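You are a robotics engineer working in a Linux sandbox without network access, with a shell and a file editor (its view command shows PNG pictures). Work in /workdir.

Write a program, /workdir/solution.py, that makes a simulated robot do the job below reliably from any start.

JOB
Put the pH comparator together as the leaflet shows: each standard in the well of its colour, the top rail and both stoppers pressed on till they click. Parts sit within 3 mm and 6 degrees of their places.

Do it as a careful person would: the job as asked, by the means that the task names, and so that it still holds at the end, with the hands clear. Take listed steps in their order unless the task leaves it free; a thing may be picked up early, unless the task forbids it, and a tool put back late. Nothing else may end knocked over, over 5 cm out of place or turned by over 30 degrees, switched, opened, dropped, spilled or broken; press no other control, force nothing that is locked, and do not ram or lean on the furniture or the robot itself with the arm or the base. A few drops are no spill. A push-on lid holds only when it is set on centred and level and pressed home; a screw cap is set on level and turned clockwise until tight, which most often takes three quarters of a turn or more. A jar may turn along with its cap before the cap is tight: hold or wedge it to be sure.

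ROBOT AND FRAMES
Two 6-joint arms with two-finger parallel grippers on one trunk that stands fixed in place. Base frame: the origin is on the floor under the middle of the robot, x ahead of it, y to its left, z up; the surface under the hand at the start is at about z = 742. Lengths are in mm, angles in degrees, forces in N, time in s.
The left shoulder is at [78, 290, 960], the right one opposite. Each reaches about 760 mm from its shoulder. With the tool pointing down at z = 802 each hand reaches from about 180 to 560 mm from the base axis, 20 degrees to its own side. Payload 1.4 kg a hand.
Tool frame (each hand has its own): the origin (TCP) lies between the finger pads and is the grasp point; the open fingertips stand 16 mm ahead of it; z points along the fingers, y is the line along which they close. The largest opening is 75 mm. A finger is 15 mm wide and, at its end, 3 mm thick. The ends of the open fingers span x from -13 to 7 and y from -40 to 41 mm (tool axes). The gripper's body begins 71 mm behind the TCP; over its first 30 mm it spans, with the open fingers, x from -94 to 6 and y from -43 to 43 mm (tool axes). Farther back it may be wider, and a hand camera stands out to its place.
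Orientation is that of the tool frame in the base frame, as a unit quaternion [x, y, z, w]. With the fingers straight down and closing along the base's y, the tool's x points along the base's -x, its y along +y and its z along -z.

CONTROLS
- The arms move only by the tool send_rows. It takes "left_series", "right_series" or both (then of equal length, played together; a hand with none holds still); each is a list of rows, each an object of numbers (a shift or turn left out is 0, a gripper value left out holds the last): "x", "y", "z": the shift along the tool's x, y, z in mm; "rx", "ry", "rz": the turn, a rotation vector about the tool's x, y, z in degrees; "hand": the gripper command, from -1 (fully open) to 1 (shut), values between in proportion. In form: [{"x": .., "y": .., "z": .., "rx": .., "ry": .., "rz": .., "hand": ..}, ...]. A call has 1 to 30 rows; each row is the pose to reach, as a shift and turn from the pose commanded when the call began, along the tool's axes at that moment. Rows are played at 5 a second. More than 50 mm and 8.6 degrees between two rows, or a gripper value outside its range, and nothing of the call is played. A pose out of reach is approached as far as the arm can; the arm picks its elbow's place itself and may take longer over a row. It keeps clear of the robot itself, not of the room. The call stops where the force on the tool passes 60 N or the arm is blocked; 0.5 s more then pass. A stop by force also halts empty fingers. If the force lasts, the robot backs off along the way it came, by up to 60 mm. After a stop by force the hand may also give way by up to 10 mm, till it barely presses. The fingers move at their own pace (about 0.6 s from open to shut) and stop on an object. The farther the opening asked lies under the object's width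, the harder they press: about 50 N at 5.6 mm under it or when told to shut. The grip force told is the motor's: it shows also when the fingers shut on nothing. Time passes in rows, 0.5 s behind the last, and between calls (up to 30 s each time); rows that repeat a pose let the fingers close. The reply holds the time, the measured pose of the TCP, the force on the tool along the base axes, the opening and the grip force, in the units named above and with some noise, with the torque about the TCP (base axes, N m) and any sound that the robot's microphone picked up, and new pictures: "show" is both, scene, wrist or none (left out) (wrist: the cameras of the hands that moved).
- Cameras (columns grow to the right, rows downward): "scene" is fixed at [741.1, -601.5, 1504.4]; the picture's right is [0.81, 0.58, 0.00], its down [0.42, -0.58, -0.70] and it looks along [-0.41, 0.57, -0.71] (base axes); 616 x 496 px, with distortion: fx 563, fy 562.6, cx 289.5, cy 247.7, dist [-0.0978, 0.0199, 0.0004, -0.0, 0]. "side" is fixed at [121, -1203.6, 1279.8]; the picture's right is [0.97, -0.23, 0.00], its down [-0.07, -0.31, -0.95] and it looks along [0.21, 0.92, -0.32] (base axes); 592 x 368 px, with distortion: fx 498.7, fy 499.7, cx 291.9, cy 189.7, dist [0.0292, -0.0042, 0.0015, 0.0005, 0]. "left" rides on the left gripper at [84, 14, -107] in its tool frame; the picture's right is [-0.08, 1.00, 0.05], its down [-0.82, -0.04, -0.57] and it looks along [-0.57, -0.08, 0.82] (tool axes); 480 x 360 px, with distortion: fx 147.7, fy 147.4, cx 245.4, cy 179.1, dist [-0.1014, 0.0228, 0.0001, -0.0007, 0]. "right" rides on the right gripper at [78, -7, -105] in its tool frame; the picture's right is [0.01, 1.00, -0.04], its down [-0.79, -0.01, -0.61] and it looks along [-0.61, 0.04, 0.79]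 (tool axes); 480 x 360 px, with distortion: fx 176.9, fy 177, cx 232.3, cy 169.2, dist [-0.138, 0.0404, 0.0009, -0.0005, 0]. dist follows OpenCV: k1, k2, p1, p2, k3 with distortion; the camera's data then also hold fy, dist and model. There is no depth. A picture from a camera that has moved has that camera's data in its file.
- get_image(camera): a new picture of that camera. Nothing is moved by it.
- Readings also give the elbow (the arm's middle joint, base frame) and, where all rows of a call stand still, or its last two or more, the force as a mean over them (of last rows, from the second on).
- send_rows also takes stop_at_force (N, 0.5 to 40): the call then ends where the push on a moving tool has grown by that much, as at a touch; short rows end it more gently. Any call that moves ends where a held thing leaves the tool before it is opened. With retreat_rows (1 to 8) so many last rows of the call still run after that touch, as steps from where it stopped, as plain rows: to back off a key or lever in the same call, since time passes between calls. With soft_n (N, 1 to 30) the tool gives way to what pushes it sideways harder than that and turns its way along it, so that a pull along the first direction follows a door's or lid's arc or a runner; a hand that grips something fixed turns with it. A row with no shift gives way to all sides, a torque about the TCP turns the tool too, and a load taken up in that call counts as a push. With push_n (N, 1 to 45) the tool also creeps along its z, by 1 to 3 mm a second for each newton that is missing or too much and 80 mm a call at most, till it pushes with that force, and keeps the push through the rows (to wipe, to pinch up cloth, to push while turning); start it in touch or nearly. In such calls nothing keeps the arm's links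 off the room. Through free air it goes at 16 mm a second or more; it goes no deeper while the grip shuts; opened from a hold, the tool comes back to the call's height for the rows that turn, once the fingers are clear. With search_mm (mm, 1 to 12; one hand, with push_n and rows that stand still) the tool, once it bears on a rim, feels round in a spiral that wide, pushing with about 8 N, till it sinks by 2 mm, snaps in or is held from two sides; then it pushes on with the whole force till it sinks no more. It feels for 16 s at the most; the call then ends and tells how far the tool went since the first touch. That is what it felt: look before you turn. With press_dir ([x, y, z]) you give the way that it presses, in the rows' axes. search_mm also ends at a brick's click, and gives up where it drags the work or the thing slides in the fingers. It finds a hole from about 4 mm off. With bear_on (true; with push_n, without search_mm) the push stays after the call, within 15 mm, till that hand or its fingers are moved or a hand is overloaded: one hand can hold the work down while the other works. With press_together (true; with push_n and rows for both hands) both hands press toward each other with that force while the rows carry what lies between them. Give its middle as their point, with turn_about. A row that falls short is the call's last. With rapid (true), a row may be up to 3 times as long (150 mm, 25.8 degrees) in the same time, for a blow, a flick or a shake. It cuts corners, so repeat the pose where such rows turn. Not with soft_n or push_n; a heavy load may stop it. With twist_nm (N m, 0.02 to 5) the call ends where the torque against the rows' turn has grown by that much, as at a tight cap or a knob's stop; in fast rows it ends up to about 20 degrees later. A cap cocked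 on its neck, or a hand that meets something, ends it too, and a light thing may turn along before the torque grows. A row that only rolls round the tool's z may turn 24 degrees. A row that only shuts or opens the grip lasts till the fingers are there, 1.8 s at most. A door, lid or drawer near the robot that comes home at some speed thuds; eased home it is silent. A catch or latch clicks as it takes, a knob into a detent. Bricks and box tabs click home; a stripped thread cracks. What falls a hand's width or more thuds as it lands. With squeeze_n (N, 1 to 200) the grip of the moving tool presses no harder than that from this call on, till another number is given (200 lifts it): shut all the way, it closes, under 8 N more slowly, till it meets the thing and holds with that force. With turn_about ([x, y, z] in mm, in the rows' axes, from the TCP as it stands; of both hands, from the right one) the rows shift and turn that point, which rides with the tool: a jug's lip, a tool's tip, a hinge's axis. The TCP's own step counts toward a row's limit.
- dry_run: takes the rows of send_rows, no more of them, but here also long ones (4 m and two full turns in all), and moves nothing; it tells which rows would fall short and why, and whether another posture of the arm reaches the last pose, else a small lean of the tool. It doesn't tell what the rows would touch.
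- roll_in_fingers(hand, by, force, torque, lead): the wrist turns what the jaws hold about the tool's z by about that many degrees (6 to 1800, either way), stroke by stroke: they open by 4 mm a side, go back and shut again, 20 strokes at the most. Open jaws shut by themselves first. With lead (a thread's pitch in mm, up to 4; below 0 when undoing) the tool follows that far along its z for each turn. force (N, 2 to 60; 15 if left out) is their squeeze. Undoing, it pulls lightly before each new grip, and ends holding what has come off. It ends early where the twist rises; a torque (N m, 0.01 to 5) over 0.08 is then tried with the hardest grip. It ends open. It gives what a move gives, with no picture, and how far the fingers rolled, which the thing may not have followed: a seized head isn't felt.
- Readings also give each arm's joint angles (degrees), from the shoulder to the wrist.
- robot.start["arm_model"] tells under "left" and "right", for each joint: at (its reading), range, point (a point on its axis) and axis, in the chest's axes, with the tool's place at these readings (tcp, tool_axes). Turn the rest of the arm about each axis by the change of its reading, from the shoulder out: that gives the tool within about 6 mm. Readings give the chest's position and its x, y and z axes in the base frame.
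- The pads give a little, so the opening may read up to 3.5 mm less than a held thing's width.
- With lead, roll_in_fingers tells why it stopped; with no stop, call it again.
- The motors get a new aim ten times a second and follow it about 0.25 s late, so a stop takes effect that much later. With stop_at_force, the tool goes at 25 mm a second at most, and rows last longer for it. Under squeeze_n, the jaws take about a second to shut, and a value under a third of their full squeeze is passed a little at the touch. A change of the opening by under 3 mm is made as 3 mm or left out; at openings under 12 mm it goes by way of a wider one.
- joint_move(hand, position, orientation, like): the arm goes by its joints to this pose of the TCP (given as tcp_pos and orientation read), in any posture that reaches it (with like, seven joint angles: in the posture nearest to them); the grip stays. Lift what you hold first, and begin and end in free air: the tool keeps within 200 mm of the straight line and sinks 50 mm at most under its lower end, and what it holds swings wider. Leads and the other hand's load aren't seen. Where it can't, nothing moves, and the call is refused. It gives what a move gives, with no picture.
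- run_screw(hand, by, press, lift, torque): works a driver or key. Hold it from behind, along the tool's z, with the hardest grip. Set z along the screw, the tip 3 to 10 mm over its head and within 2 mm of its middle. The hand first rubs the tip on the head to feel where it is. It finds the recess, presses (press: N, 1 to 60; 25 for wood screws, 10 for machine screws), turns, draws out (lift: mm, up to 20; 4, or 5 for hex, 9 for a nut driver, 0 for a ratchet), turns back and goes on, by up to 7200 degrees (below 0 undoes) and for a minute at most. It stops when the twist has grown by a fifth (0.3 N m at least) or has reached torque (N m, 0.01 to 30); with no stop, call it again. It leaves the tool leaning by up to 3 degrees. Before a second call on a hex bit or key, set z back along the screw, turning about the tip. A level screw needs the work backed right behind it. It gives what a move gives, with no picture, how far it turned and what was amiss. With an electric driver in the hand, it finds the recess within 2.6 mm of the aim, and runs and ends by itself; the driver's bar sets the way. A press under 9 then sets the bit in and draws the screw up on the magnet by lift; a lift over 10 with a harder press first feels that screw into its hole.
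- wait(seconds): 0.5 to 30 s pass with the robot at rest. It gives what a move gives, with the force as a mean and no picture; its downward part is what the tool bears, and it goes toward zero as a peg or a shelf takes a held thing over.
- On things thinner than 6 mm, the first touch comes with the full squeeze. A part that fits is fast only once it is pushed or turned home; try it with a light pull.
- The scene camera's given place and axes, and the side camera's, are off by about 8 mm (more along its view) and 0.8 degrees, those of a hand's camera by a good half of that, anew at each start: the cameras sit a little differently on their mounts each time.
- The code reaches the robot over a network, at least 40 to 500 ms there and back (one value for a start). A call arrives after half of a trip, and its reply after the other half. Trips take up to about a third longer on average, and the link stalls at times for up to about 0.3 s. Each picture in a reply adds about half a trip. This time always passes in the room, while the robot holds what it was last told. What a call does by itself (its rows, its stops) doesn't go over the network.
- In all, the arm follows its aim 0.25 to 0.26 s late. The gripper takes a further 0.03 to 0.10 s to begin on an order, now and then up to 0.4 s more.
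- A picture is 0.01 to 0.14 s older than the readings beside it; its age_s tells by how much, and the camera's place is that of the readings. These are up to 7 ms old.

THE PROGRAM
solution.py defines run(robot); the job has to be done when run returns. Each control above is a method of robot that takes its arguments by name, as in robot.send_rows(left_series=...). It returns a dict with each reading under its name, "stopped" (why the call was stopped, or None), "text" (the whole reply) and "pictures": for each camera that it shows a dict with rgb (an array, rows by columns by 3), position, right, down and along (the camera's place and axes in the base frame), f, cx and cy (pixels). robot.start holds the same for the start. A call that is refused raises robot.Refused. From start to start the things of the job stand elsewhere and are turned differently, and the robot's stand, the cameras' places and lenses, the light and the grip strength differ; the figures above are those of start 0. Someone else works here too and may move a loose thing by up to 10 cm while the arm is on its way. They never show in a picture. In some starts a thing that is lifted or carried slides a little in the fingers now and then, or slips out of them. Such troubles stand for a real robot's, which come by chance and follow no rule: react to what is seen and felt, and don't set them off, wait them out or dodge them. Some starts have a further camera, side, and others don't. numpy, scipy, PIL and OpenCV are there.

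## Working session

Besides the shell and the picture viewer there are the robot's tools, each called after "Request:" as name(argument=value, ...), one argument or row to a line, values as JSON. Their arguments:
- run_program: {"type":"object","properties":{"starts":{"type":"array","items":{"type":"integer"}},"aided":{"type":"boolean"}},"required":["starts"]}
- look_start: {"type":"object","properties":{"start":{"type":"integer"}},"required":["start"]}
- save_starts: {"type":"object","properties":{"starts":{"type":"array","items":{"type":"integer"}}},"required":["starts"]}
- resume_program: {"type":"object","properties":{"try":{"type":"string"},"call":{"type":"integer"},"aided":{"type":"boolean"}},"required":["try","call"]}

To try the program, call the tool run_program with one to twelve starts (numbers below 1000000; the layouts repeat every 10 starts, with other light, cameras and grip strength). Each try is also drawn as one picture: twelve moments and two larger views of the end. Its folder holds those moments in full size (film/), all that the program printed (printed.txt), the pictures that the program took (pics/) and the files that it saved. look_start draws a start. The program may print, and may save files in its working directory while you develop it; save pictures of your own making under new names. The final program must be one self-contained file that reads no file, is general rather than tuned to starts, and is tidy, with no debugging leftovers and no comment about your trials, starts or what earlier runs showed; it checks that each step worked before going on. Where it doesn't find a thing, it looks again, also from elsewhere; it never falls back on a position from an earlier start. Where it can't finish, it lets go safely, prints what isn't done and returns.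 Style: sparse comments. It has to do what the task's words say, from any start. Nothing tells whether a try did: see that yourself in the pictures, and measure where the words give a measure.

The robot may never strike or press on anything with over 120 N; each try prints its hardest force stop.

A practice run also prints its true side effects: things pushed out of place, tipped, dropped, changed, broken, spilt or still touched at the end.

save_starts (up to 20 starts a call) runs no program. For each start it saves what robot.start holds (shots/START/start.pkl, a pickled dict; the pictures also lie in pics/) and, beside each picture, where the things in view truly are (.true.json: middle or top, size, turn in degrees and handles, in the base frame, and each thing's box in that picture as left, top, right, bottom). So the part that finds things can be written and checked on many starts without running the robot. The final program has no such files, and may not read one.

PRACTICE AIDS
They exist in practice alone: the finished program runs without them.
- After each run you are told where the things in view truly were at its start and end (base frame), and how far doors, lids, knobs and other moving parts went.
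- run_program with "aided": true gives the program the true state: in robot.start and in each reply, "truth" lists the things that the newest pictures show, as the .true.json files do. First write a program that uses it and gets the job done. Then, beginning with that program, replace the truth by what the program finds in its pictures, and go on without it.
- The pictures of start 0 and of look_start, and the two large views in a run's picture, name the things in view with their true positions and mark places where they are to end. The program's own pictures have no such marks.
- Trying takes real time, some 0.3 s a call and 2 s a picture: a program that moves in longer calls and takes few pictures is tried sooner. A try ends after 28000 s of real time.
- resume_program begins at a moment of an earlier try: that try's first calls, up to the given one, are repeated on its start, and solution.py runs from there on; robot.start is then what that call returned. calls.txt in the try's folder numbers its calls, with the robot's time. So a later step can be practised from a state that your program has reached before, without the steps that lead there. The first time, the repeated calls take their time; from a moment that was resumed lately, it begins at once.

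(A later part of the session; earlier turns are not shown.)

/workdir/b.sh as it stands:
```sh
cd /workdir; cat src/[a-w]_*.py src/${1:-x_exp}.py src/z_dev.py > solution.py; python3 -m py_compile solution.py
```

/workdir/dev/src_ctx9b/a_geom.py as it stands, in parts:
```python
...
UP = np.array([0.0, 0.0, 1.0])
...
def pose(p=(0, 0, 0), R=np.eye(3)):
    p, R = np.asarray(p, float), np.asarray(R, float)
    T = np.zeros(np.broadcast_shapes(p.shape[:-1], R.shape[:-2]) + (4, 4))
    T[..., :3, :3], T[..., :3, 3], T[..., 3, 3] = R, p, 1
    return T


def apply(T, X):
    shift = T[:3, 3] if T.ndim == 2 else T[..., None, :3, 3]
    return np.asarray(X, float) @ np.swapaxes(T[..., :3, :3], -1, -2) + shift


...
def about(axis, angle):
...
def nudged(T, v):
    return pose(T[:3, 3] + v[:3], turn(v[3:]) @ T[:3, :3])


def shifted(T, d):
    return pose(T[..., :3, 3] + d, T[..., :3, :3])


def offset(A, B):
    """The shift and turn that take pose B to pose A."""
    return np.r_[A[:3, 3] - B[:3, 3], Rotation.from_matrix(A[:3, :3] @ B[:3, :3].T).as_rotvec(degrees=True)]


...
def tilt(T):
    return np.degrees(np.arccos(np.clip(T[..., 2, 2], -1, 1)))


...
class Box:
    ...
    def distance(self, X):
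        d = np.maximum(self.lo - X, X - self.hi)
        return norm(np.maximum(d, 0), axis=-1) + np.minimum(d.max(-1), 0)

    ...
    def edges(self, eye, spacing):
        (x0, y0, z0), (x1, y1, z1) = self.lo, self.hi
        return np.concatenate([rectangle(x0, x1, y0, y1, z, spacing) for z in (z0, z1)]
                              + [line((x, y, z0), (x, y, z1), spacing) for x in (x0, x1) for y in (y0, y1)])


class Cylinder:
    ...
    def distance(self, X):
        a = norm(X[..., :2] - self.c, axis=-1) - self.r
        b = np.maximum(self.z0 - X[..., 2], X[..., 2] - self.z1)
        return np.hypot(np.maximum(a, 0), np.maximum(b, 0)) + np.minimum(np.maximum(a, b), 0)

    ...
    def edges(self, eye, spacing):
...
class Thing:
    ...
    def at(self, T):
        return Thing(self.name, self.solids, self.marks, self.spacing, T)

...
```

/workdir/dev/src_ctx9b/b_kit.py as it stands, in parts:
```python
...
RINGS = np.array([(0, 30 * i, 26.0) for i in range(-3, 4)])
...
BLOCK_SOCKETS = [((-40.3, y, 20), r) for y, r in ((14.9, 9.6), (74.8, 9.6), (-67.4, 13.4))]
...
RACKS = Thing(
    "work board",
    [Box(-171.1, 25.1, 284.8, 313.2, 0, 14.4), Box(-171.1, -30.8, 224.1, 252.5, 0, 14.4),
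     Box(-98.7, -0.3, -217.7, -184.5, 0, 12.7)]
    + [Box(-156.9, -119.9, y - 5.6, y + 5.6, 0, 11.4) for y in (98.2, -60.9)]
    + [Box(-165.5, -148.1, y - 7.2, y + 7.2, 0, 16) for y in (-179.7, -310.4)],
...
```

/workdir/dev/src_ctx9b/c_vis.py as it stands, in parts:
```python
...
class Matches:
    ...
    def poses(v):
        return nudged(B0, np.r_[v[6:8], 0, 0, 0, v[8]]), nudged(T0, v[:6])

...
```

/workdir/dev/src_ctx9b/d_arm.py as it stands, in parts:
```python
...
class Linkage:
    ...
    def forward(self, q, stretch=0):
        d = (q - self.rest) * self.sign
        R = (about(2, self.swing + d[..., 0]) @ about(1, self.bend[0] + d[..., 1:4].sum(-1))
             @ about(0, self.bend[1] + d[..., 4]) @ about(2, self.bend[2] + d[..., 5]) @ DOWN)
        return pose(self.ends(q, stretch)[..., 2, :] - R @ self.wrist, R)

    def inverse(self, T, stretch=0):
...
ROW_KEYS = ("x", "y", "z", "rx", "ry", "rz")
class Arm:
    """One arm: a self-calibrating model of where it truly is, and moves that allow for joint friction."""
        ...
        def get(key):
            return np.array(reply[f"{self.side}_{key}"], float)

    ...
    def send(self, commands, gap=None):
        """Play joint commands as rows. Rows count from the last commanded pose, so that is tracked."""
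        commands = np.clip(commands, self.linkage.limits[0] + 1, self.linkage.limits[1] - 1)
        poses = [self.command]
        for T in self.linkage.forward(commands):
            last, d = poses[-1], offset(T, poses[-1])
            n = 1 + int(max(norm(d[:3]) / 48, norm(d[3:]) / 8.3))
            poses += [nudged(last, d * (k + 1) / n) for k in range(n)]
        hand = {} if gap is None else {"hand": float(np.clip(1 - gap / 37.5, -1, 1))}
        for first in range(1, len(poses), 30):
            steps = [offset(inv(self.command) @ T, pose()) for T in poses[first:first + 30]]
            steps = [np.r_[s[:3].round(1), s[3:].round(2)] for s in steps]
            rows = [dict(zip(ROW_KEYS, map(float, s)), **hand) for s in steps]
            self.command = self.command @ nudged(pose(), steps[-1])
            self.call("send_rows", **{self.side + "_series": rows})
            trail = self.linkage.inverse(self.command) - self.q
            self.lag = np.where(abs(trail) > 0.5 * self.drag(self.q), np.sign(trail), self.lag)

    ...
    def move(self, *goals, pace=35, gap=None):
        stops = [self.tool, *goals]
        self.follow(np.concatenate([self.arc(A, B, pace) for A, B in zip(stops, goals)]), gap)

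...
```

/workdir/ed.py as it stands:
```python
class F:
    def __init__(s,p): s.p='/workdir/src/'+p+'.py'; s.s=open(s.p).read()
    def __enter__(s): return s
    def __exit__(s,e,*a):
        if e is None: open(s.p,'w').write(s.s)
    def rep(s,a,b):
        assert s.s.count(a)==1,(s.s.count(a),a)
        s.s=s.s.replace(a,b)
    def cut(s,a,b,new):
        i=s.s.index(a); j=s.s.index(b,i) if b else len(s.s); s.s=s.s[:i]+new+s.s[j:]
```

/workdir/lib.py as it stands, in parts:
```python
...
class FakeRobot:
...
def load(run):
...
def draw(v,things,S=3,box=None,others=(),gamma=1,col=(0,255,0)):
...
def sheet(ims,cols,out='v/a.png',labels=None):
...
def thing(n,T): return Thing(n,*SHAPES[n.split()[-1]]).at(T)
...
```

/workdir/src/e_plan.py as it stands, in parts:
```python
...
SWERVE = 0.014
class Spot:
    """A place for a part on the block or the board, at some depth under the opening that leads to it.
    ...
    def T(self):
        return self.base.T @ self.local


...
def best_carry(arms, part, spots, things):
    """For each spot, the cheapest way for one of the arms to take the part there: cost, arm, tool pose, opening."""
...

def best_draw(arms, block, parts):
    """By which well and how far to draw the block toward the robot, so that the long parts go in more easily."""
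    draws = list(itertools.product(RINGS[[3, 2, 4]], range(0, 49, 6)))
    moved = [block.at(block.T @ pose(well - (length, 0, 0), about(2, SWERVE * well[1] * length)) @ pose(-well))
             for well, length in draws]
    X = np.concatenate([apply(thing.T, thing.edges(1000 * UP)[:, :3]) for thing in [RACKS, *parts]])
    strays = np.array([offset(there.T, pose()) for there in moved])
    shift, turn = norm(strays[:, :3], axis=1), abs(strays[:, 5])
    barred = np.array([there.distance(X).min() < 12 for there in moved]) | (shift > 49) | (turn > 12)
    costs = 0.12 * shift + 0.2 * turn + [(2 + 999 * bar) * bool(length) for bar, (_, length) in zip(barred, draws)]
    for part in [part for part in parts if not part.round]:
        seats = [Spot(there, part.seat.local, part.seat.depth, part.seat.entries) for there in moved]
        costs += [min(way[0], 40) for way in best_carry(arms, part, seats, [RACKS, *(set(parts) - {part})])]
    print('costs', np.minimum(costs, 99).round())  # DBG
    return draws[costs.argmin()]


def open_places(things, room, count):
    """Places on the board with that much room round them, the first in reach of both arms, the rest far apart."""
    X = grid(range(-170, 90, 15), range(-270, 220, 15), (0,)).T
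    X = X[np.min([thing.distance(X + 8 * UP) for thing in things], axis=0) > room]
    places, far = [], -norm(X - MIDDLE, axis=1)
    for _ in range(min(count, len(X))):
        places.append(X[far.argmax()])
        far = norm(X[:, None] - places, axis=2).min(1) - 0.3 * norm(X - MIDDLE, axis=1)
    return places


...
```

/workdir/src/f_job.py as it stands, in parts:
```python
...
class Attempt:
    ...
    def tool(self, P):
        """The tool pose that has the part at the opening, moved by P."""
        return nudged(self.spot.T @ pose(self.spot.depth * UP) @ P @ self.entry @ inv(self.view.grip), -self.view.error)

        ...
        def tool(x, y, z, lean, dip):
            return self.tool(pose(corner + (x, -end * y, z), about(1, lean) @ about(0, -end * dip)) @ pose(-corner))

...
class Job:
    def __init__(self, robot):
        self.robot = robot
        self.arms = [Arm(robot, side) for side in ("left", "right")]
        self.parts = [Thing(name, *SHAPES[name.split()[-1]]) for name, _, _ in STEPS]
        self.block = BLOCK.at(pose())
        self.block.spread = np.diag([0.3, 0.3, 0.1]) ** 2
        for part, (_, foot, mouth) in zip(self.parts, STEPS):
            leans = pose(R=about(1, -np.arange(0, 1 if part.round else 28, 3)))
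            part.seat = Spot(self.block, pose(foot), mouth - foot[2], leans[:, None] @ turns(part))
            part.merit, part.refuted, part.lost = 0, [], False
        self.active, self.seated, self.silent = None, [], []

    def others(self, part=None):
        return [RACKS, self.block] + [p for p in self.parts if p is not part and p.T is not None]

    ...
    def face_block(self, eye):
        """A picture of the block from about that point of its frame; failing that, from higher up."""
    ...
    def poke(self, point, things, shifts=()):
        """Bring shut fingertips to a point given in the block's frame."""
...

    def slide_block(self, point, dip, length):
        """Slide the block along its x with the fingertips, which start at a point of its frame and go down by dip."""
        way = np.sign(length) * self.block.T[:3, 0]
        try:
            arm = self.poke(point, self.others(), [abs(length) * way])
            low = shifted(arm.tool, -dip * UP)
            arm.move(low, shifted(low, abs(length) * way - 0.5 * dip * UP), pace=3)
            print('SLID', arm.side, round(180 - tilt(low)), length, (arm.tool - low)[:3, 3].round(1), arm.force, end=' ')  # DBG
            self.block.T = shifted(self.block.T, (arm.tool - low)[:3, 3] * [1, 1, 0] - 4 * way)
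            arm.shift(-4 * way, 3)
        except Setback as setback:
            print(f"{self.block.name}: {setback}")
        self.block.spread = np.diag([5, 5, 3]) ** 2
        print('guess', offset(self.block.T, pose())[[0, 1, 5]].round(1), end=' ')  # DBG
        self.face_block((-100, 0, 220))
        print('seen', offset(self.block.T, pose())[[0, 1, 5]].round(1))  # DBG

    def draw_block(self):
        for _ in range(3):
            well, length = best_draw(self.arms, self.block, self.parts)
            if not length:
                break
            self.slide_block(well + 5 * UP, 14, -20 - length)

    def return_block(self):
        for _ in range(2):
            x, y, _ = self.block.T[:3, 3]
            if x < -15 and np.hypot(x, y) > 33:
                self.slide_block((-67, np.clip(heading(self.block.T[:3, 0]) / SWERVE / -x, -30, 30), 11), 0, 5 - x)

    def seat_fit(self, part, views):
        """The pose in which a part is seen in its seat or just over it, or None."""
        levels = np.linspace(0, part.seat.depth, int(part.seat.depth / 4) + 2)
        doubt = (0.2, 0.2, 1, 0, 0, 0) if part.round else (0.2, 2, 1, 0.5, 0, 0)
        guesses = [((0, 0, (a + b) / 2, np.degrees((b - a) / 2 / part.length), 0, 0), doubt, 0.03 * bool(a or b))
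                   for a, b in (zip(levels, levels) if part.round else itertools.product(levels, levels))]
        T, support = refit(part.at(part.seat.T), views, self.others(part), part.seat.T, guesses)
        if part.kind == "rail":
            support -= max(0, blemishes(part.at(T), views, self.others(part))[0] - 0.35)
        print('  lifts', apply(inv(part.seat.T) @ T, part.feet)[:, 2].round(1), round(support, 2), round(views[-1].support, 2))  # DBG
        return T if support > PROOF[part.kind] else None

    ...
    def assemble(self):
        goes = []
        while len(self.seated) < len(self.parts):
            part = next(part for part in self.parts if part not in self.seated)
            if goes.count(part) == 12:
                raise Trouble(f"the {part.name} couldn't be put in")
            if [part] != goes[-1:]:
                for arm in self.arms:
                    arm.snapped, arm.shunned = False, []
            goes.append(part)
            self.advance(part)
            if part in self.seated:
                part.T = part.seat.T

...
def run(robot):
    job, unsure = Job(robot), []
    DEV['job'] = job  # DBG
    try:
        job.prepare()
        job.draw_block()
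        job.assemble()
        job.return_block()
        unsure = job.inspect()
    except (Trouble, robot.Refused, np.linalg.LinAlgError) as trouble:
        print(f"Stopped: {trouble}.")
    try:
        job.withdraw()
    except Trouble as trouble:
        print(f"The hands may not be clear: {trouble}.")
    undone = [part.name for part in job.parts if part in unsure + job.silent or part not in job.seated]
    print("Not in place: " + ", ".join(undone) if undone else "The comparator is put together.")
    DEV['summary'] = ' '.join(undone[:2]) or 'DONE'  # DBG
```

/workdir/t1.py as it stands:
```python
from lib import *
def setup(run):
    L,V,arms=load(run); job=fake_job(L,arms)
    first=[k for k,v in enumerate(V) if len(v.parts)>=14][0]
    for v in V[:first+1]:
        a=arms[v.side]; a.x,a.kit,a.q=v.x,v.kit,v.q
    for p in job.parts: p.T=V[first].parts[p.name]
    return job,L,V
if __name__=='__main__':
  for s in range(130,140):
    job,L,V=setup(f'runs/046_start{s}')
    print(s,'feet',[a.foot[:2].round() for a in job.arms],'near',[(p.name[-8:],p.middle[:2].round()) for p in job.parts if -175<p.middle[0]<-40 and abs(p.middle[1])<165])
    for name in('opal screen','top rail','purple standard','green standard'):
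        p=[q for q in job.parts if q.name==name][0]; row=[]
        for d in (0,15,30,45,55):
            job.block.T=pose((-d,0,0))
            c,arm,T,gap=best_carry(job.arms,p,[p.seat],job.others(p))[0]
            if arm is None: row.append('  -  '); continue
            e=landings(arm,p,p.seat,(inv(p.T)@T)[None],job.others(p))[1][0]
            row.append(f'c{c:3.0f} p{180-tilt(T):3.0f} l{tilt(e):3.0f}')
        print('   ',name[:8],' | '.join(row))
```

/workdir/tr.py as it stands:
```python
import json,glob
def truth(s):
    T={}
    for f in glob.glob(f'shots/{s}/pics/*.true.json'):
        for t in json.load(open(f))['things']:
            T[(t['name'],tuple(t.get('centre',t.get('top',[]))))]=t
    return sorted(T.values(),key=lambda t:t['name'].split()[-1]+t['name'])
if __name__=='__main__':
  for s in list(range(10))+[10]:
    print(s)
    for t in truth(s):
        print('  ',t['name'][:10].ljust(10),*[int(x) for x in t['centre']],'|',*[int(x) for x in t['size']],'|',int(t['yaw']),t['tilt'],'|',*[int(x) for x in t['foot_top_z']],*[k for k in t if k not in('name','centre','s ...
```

```bash
cd /workdir && export OMP_NUM_THREADS=1 OPENBLAS_NUM_THREADS=1; cat > t3.py <<'E'
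from lib import *
L,V,arms=load('runs/049_start139')
log=L['log']; mv={m['i']:m for m in L['moves']}
for j in range(133,143):
    n,k,o=log[j]
    if n=='get_image': print(j,n); continue
    print(j,n,len(k.get('right_series',[])),o['clock'],o['right_tcp_pos'],o['right_wrist_force'],o['right_torque'],o['right_joint angles'])
print(log[138][2]['text'][:900])
print(np.array([[r[k] for k in ROW_KEYS] for r in log[138][1]['right_series']]))
v=[v for v in V if v.i in(135,137,142,143,144)]
sheet([draw(x,[],1) for x in v[:3]],3)
E
python3 t3.py; grep -l "passed its limit" runs/*/out.txt
```

```text
133 send_rows 22 449.2 [568.9, -238.5, 870.9] [8.8, 0.3, -0.4] [-0.06, 0.03, -0.04] [5.3, 59.9, 0.0, 38.5, 76.2, 70.8, -76.4]
134 send_rows 10 452.0 [568.4, -242.0, 869.0] [0.0, 0.5, 0.8] [-0.06, 0.04, -0.03] [4.9, 59.3, 0.0, 40.2, 75.0, 70.9, -76.1]
135 get_image
136 send_rows 8 454.7 [568.9, -245.4, 829.9] [0.5, -0.2, 0.8] [0.01, 0.06, 0.0] [4.9, 59.8, 0.0, 47.8, 67.1, 71.8, -76.3]
137 get_image
138 send_rows 11 456.2 [563.7, -244.6, 824.1] [-6.6, -0.4, -0.7] [0.05, -0.02, 0.01] [5.0, 58.3, 0.0, 52.2, 64.3, 71.7, -76.3]
139 send_rows 11 459.2 [564.9, -244.6, 889.6] [-7.4, -0.2, -1.7] [0.01, 0.0, -0.04] [4.9, 61.8, 0.0, 30.5, 83.5, 71.4, -76.4]
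140 joint_move 0 460.1 [563.7, -244.1, 886.3] [3.3, 0.0, 0.3] [0.0, 0.03, 0.01] [4.9, 62.4, 0.0, 30.0, 83.9, 71.5, -76.3]
141 send_rows 23 465.5 [390.7, -485.6, 868.7] [1.4, -0.1, 1.3] [0.04, 0.02, -0.06] [-30.4, 30.0, 0.0, 91.0, 66.0, 73.7, -111.4]
142 send_rows 10 468.2 [392.8, -484.1, 870.6] [0.9, 0.9, 0.6] [-0.02, 0.08, -0.02] [-30.4, 30.0, 0.0, 90.5, 66.4, 73.0, -111.6]
clock: 456.2
left_tcp_pos: [249.3, 471.6, 968.6]
left_orientation: [-0.333, 0.943, 0.001, -0.011]
left_wrist_force: [-0.1, 0.4, -0.2]
left_torque: [0.03, 0.01, 0.02]
left_finger_gap: 75.0
left_grip_force: 0.1
left_joint angles: [-41.4, 7.0, 0.0, 100.0, 74.1, 90.6, -2.5]
left_elbow: [98.9, 333.9, 1222.0]
right_tcp_pos: [563.7, -244.6, 824.1]
right_orientation: [-0.648, 0.744, 0.103, 0.129]
right_wrist_force: [-6.6, -0.4, -0.7]
right_torque: [0.05, -0.02, 0.01]
right_finger_gap: 3.1
right_grip_force: 58.8
right_joint angles: [5.0, 58.3, 0.0, 52.2, 64.3, 71.7, -76.3]
right_elbow: [304.0, -279.2, 1099.0]
right joints allow a turn about the tool's z of: [40.0, -40.0]
chest position: [-0.0, -0.1, 960.1]
chest axes: [[1.0, 0.0, 0.0], [0.0, 1.0, 0.0], [0.0, 0.0, 1.0]]
stops so far: 1, the hardest at 60 N
stopped in row 2 (right hand): the force on the tool passed its limit at 60 N (the readings 
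[[-16.2    0.   -23.4    5.33  -0.61  -1.09]
 [-32.3    0.   -46.8   10.65  -1.22  -2.17]
 [-32.3    0.   -46.8   10.65  -1.22  -2.17]
 [-32.3    0.   -46.8   10.65  -1.22  -2.17]
 [-14.3    7.1  -11.     6.75  -2.09  -1.8 ]
 [-12.2    6.9   -6.1    6.55  -2.6   -1.91]
 [-10.1    6.8   -1.1    6.35  -3.11  -2.01]
 [ -8.     6.8    3.8    6.15  -3.62  -2.12]
 [ -5.9    6.8    8.7    5.97  -4.14  -2.22]
 [ -5.9    6.8    8.7    5.97  -4.14  -2.22]
 [ -5.9    6.8    8.7    5.97  -4.14  -2.22]]
runs/019_start8/out.txt
runs/049_start139/out.txt
```

View /workdir/runs/049_start139/film.png

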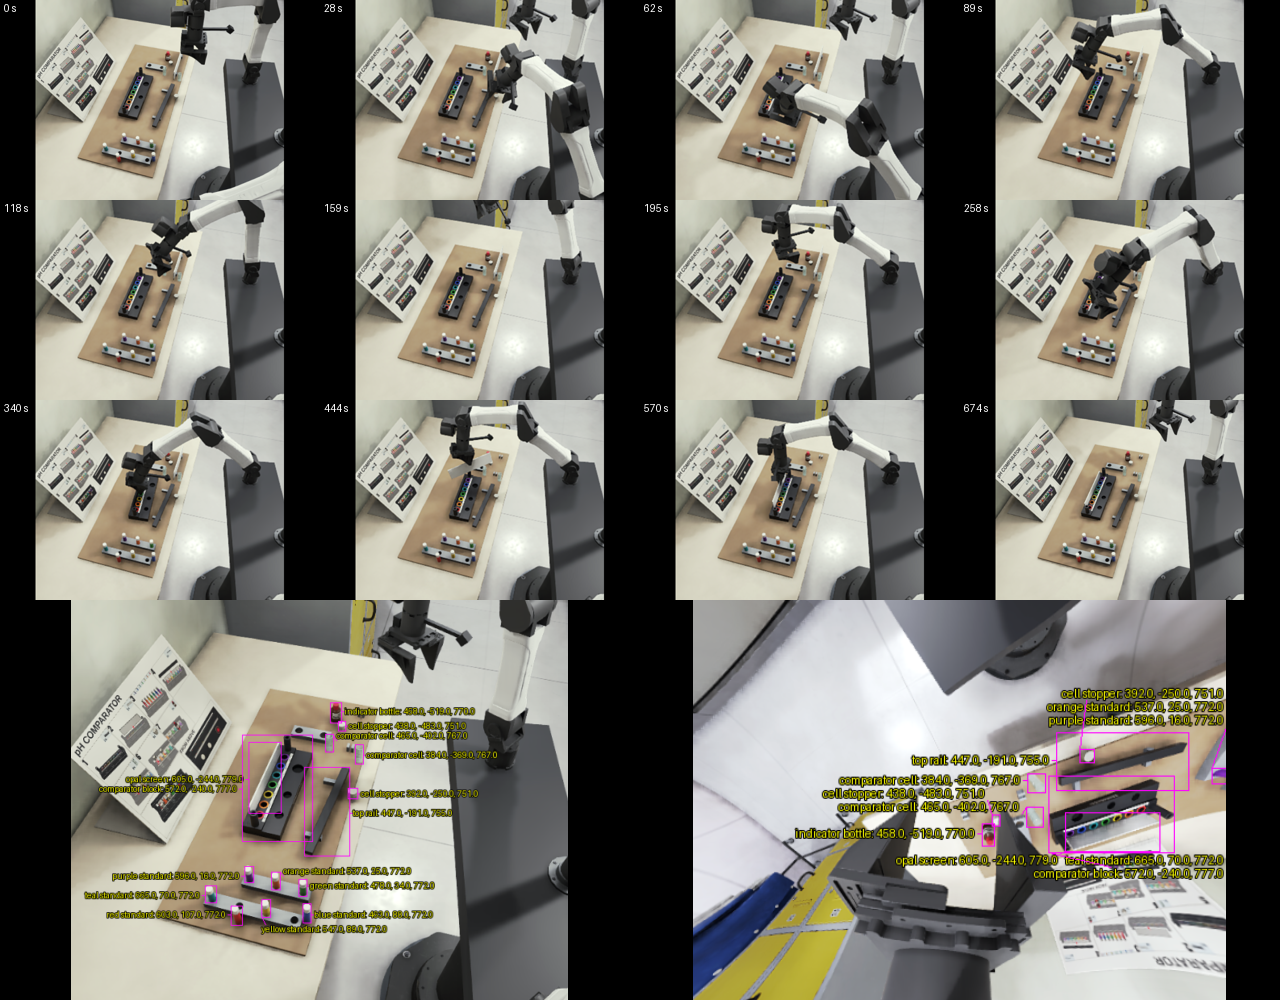

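```bash
cd /workdir; export OMP_NUM_THREADS=1 OPENBLAS_NUM_THREADS=1; cat > t3.py <<'E'
from lib import *
for run in sys.argv[1:]:
    L=pickle.load(open(run+'/log.pkl','rb')); arms={s:Arm(FakeRobot(L['log'][0][2]),s) for s in('left','right')}
    last={}; out=[]
    for m in L['moves']:
        a=arms[m['side']]; lk=a.linkage
        prev=last.get(m['side'])
        if prev is None or abs(prev-m['q0'])[:3].max()>8: prev=m['q0']
        C=np.r_[[prev],m['cmd']]; last[m['side']]=C[-1]
        if abs(C[-1]-m['q']).max()>5 : continue
        P=lk.forward(C); Q=[C[0]]
        for A,B in zip(P,P[1:]):
            d=offset(B,A); n=1+int(max(norm(d[:3])/48,norm(d[3:])/8.3)); Q+=[lk.inverse(nudged(A,d*(k+1)/n)) for k in range(n)]
        Q=np.array(Q); v=np.diff(np.r_[Q[:1],Q],axis=0); acc=np.diff(v,axis=0)
        k=abs(acc[:,:3]).max(1).argmax()
        out.append((abs(acc[:,:3]).max().round(1),abs(v[:,2]).max().round(1),m['i'],int(k),len(Q),Q[k,2].round()))
    print(run[5:],[tuple(map(float,o)) for o in sorted(out)[::-1][:4]],'vmax',max(o[1] for o in out))
    if '049_start139' in run:
        lk=arms['right'].linkage; m=[m for m in L['moves'] if m['i']==136][0]; T=lk.forward(m['cmd'][-1]); print(m['cmd'][-1])
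        for r in L['log'][138][1]['right_series'][:6]: print(lk.inverse(T@nudged(pose(),np.array([r[k] for k in ROW_KEYS]))))
E
python3 t3.py runs/049_start139 runs/049_start13[235] runs/046_start13[0139]
```

```text
049_start139 [(10.5, 10.5, 177.0, 0.0, 12.0, 48.0), (8.0, 6.1, 100.0, 19.0, 26.0, 29.0), (7.4, 6.4, 171.0, 19.0, 24.0, 31.0), (6.5, 5.7, 113.0, 7.0, 13.0, 32.0)] vmax 10.5
[  4.57  60.91  48.63  66.37  72.21 -76.95]
[  5.69  52.5   58.62  58.87  73.04 -75.2 ]
[  6.89  45.46  65.96  52.71  74.15 -73.5 ]
[  6.89  45.46  65.96  52.71  74.15 -73.5 ]
[  6.89  45.46  65.96  52.71  74.15 -73.5 ]
[  5.75  49.18  67.85  51.09  71.96 -75.24]
[  5.49  49.62  68.3   50.34  71.36 -75.59]
049_start132 [(10.2, 4.1, 146.0, 2.0, 6.0, 28.0), (8.4, 8.4, 154.0, 0.0, 12.0, 53.0), (6.2, 5.5, 100.0, 21.0, 28.0, 31.0), (6.0, 4.6, 110.0, 10.0, 16.0, 36.0)] vmax 8.4
049_start133 [(8.1, 8.1, 128.0, 0.0, 12.0, 53.0), (6.2, 5.1, 102.0, 21.0, 27.0, 39.0), (5.1, 1.0, 109.0, 0.0, 13.0, 69.0), (5.0, 4.7, 121.0, 0.0, 22.0, 28.0)] vmax 8.9
049_start135 [(9.2, 9.2, 132.0, 0.0, 12.0, 50.0), (6.5, 5.5, 103.0, 23.0, 29.0, 35.0), (4.7, 3.7, 121.0, 0.0, 11.0, 113.0), (4.6, 3.7, 117.0, 0.0, 11.0, 109.0)] vmax 9.2
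046_start130 [(11.1, 11.1, 129.0, 0.0, 12.0, 48.0), (9.8, 9.8, 117.0, 0.0, 12.0, 51.0), (8.6, 10.3, 320.0, 8.0, 13.0, 38.0), (8.0, 10.0, 424.0, 8.0, 13.0, 50.0)] vmax 11.1
046_start131 [(11.0, 12.0, 315.0, 10.0, 15.0, 30.0), (10.4, 4.2, 330.0, 3.0, 7.0, 33.0), (8.8, 4.4, 331.0, 1.0, 5.0, 32.0), (7.0, 7.9, 294.0, 14.0, 19.0, 43.0)] vmax 12.0
046_start133 [(10.8, 4.4, 130.0, 5.0, 9.0, 33.0), (10.1, 10.0, 479.0, 11.0, 16.0, 29.0), (9.1, 4.1, 131.0, 1.0, 5.0, 33.0), (8.9, 10.7, 303.0, 13.0, 18.0, 37.0)] vmax 10.7
046_start139 [(10.8, 12.1, 528.0, 10.0, 15.0, 34.0), (9.0, 10.9, 347.0, 8.0, 13.0, 38.0), (8.0, 5.5, 407.0, 12.0, 16.0, 53.0), (6.8, 14.0, 520.0, 0.0, 13.0, 41.0)] vmax 14.0
```

```bash
cd /workdir && cat > e2.py <<'E'
from ed import F
with F('d_arm') as f:
    f.rep('''        for T in self.linkage.forward(commands):
            last, d = poses[-1], offset(T, poses[-1])
            n = 1 + int(max(norm(d[:3]) / 48, norm(d[3:]) / 8.3))
''','''        for q, T in zip(commands, self.linkage.forward(commands)):
            last, d = poses[-1], offset(T, poses[-1])
            # A quick bend of the elbow reads as a force on the tool.
            n = 1 + int(max(norm(d[:3]) / 48, norm(d[3:]) / 8.3, abs(q - self.linkage.inverse(last))[2] / 5))
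''')
with F('f_job') as f:
    f.cut('''    def slide_block(self''','''    def seat_fit(''','''    def slide_block(self, point, dip, length):
        """Slide the block along its x with the fingertips, which start at a point of its frame and go down by dip."""
        way = np.sign(length) * self.block.T[:3, 0]
        try:
            arm = self.poke(point, self.others(), [abs(length) * way])
            start, low = self.block.T, shifted(arm.tool, -dip * UP)
            arm.move(low, shifted(low, abs(length) * way - 0.5 * dip * UP), pace=3)
            print('SLID', arm.side, round(180 - tilt(low)), length, (arm.tool - low)[:3, 3].round(1), arm.force, end=' ')  # DBG
            self.block.T = shifted(start, (arm.tool - low)[:3, 3] * [1, 1, 0] - 5 * way)
            self.block.spread = np.diag([5, 5, 4]) ** 2
            arm.shift(-4 * way, 3)
            self.face_block((-100, 0, 220))
            self.drawn += offset(self.block.T, start)
        except Setback as setback:
            print(f"{self.block.name}: {setback}")
            self.face_block((-100, 0, 220))
        print('seen', offset(self.block.T, pose())[[0, 1, 5]].round(1))  # DBG

    def draw_block(self):
        """Draw a block that stands at the edge of the arms' reach a little nearer."""
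        waiting = [part for part in self.parts if part not in self.seated and part.T is not None]
        for give in (20, 24, 28):
            handle, length = best_draw(self.arms, self.block, self.drawn, waiting, self.seated)
            if not length:
                break
            self.slide_block(handle + 5 * UP, 14, -give - length)

    def return_block(self):
        for _ in range(2):
            length = norm(self.drawn[:2])
            if length > 30 and self.block.T[0, 3] < -20:
                self.slide_block((-67, np.clip(self.drawn[5] / SWERVE / length, -30, 30), 11), 0, length + 8)

''')
    f.rep('''        self.active, self.seated, self.silent = None, [], []
''','''        self.active, self.seated, self.silent, self.drawn = None, [], [], np.zeros(6)
''')
    f.rep('''        job.draw_block()
''','')
    f.rep('''        goes = []
''','''        goes, place = [], None
''')
    f.rep('''            goes.append(part)
''','''            if place is None or norm(offset(self.block.T, place)) > 15:
                self.draw_block()
                place = self.block.T
            goes.append(part)
''')
with F('e_plan') as f:
    f.cut('''def best_draw(''','''def open_places(''','''def best_draw(arms, block, drawn, waiting, seated):
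    """By which free hole and how far to draw the block nearer, for the sake of the next part and the long ones."""
    holes = [hole for hole in np.r_[RINGS[[3, 2, 4]], [BLOCK_SOCKETS[0][0]]]
             if all(norm(part.seat.local[:2, 3] - hole[:2]) > 5 for part in seated)]
    draws = [(RINGS[3], 0), *itertools.product(holes, range(12, 49, 6))]
    moved = [block.at(block.T @ pose(hole - (length, 0, 0), about(2, SWERVE * hole[1] * length)) @ pose(-hole))
             for hole, length in draws]
    X = np.concatenate([apply(thing.T, thing.edges(1000 * UP)[:, :3]) for thing in [RACKS, *waiting]])
    strays = drawn + [offset(there.T, block.T) for there in moved]
    shift, turn = norm(strays[:, :2], axis=1), abs(strays[:, 5])
    barred = np.array([there.distance(X).min() < 12 for there in moved]) | (shift > 49) | (turn > 12)
    costs = 0.12 * shift + 0.2 * turn + np.r_[0, 2 + 999 * barred[1:]]
    for part in waiting[:1] + [part for part in waiting[1:] if not part.round]:
        seats = [Spot(there, part.seat.local, part.seat.depth, part.seat.entries) for there in moved]
        things = [thing for thing in [RACKS, *waiting] if thing is not part]
        costs += [min(way[0], 40) for way in best_carry(arms, part, seats, things)]
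    print('costs', np.minimum(costs, 99).round())  # DBG
    return draws[costs.argmin()]


''')
E
python3 e2.py && export OMP_NUM_THREADS=1 OPENBLAS_NUM_THREADS=1; cat > t2.py <<'E'
from t1 import *
import time
for s in (133,139):
    job,L,V=setup(f'runs/046_start{s}'); t=time.time()
    print(s,best_draw(job.arms,job.block,job.drawn,job.parts,[]),round(time.time()-t,1))
    job.block.T=pose((40,0,0))
    for n in (1,8,9,13): print(s,n,best_draw(job.arms,job.block,job.drawn,job.parts[n:],job.parts[:n]),round(time.time()-t,1))
E
python3 t2.py; sh b.sh x_full
```

```text
costs [48. 50. 50. 49. 49. 47. 45. 40. 51. 52. 53. 99. 99. 99. 99. 50. 40. 36. 99. 99. 99. 99. 50. 50. 41. 37. 37. 99. 99.]
133 (array([ 0., 30., 26.]), 24) 2.8
costs [70. 72. 73. 73. 73. 73. 45. 43. 74. 75. 76. 99. 99. 99. 99. 72. 72. 73. 99. 99. 99. 99. 72. 72. 72. 73. 73. 71. 69.]
133 1 (array([ 0.,  0., 26.]), 48) 3.5
costs [30. 32. 32. 32. 33. 33. 31. 29.]
133 8 (array([-40.3,  14.9,  20. ]), 48) 3.6
costs [ 7. 11. 11. 12. 13. 14. 15. 15.]
133 9 (array([ 0.,  0., 26.]), 0) 3.9
costs [6.]
133 13 (array([ 0.,  0., 26.]), 0) 4.0
costs [25. 24. 22. 19. 18. 17. 17. 17. 20. 18. 17. 99. 99. 99. 99. 30. 32. 32. 99. 99. 99. 99. 26. 25. 25. 25. 26. 99. 99.]
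139 (array([ 0.,  0., 26.]), 42) 13.2
costs [22. 25. 25. 25. 26. 25. 23. 21. 25. 23. 21. 99. 99. 99. 99. 26. 27. 28. 99. 99. 99. 99. 25. 26. 27. 27. 28. 28. 29.]
139 1 (array([ 0.,  0., 26.]), 48) 17.2
costs [16. 19. 20. 21. 21. 22. 22. 23.]
139 8 (array([ 0.,  0., 26.]), 0) 18.2
costs [ 4.  7.  8.  9. 10. 11. 12. 13.]
139 9 (array([ 0.,  0., 26.]), 0) 18.8
costs [3.]
139 13 (array([ 0.,  0., 26.]), 0) 19.0
```

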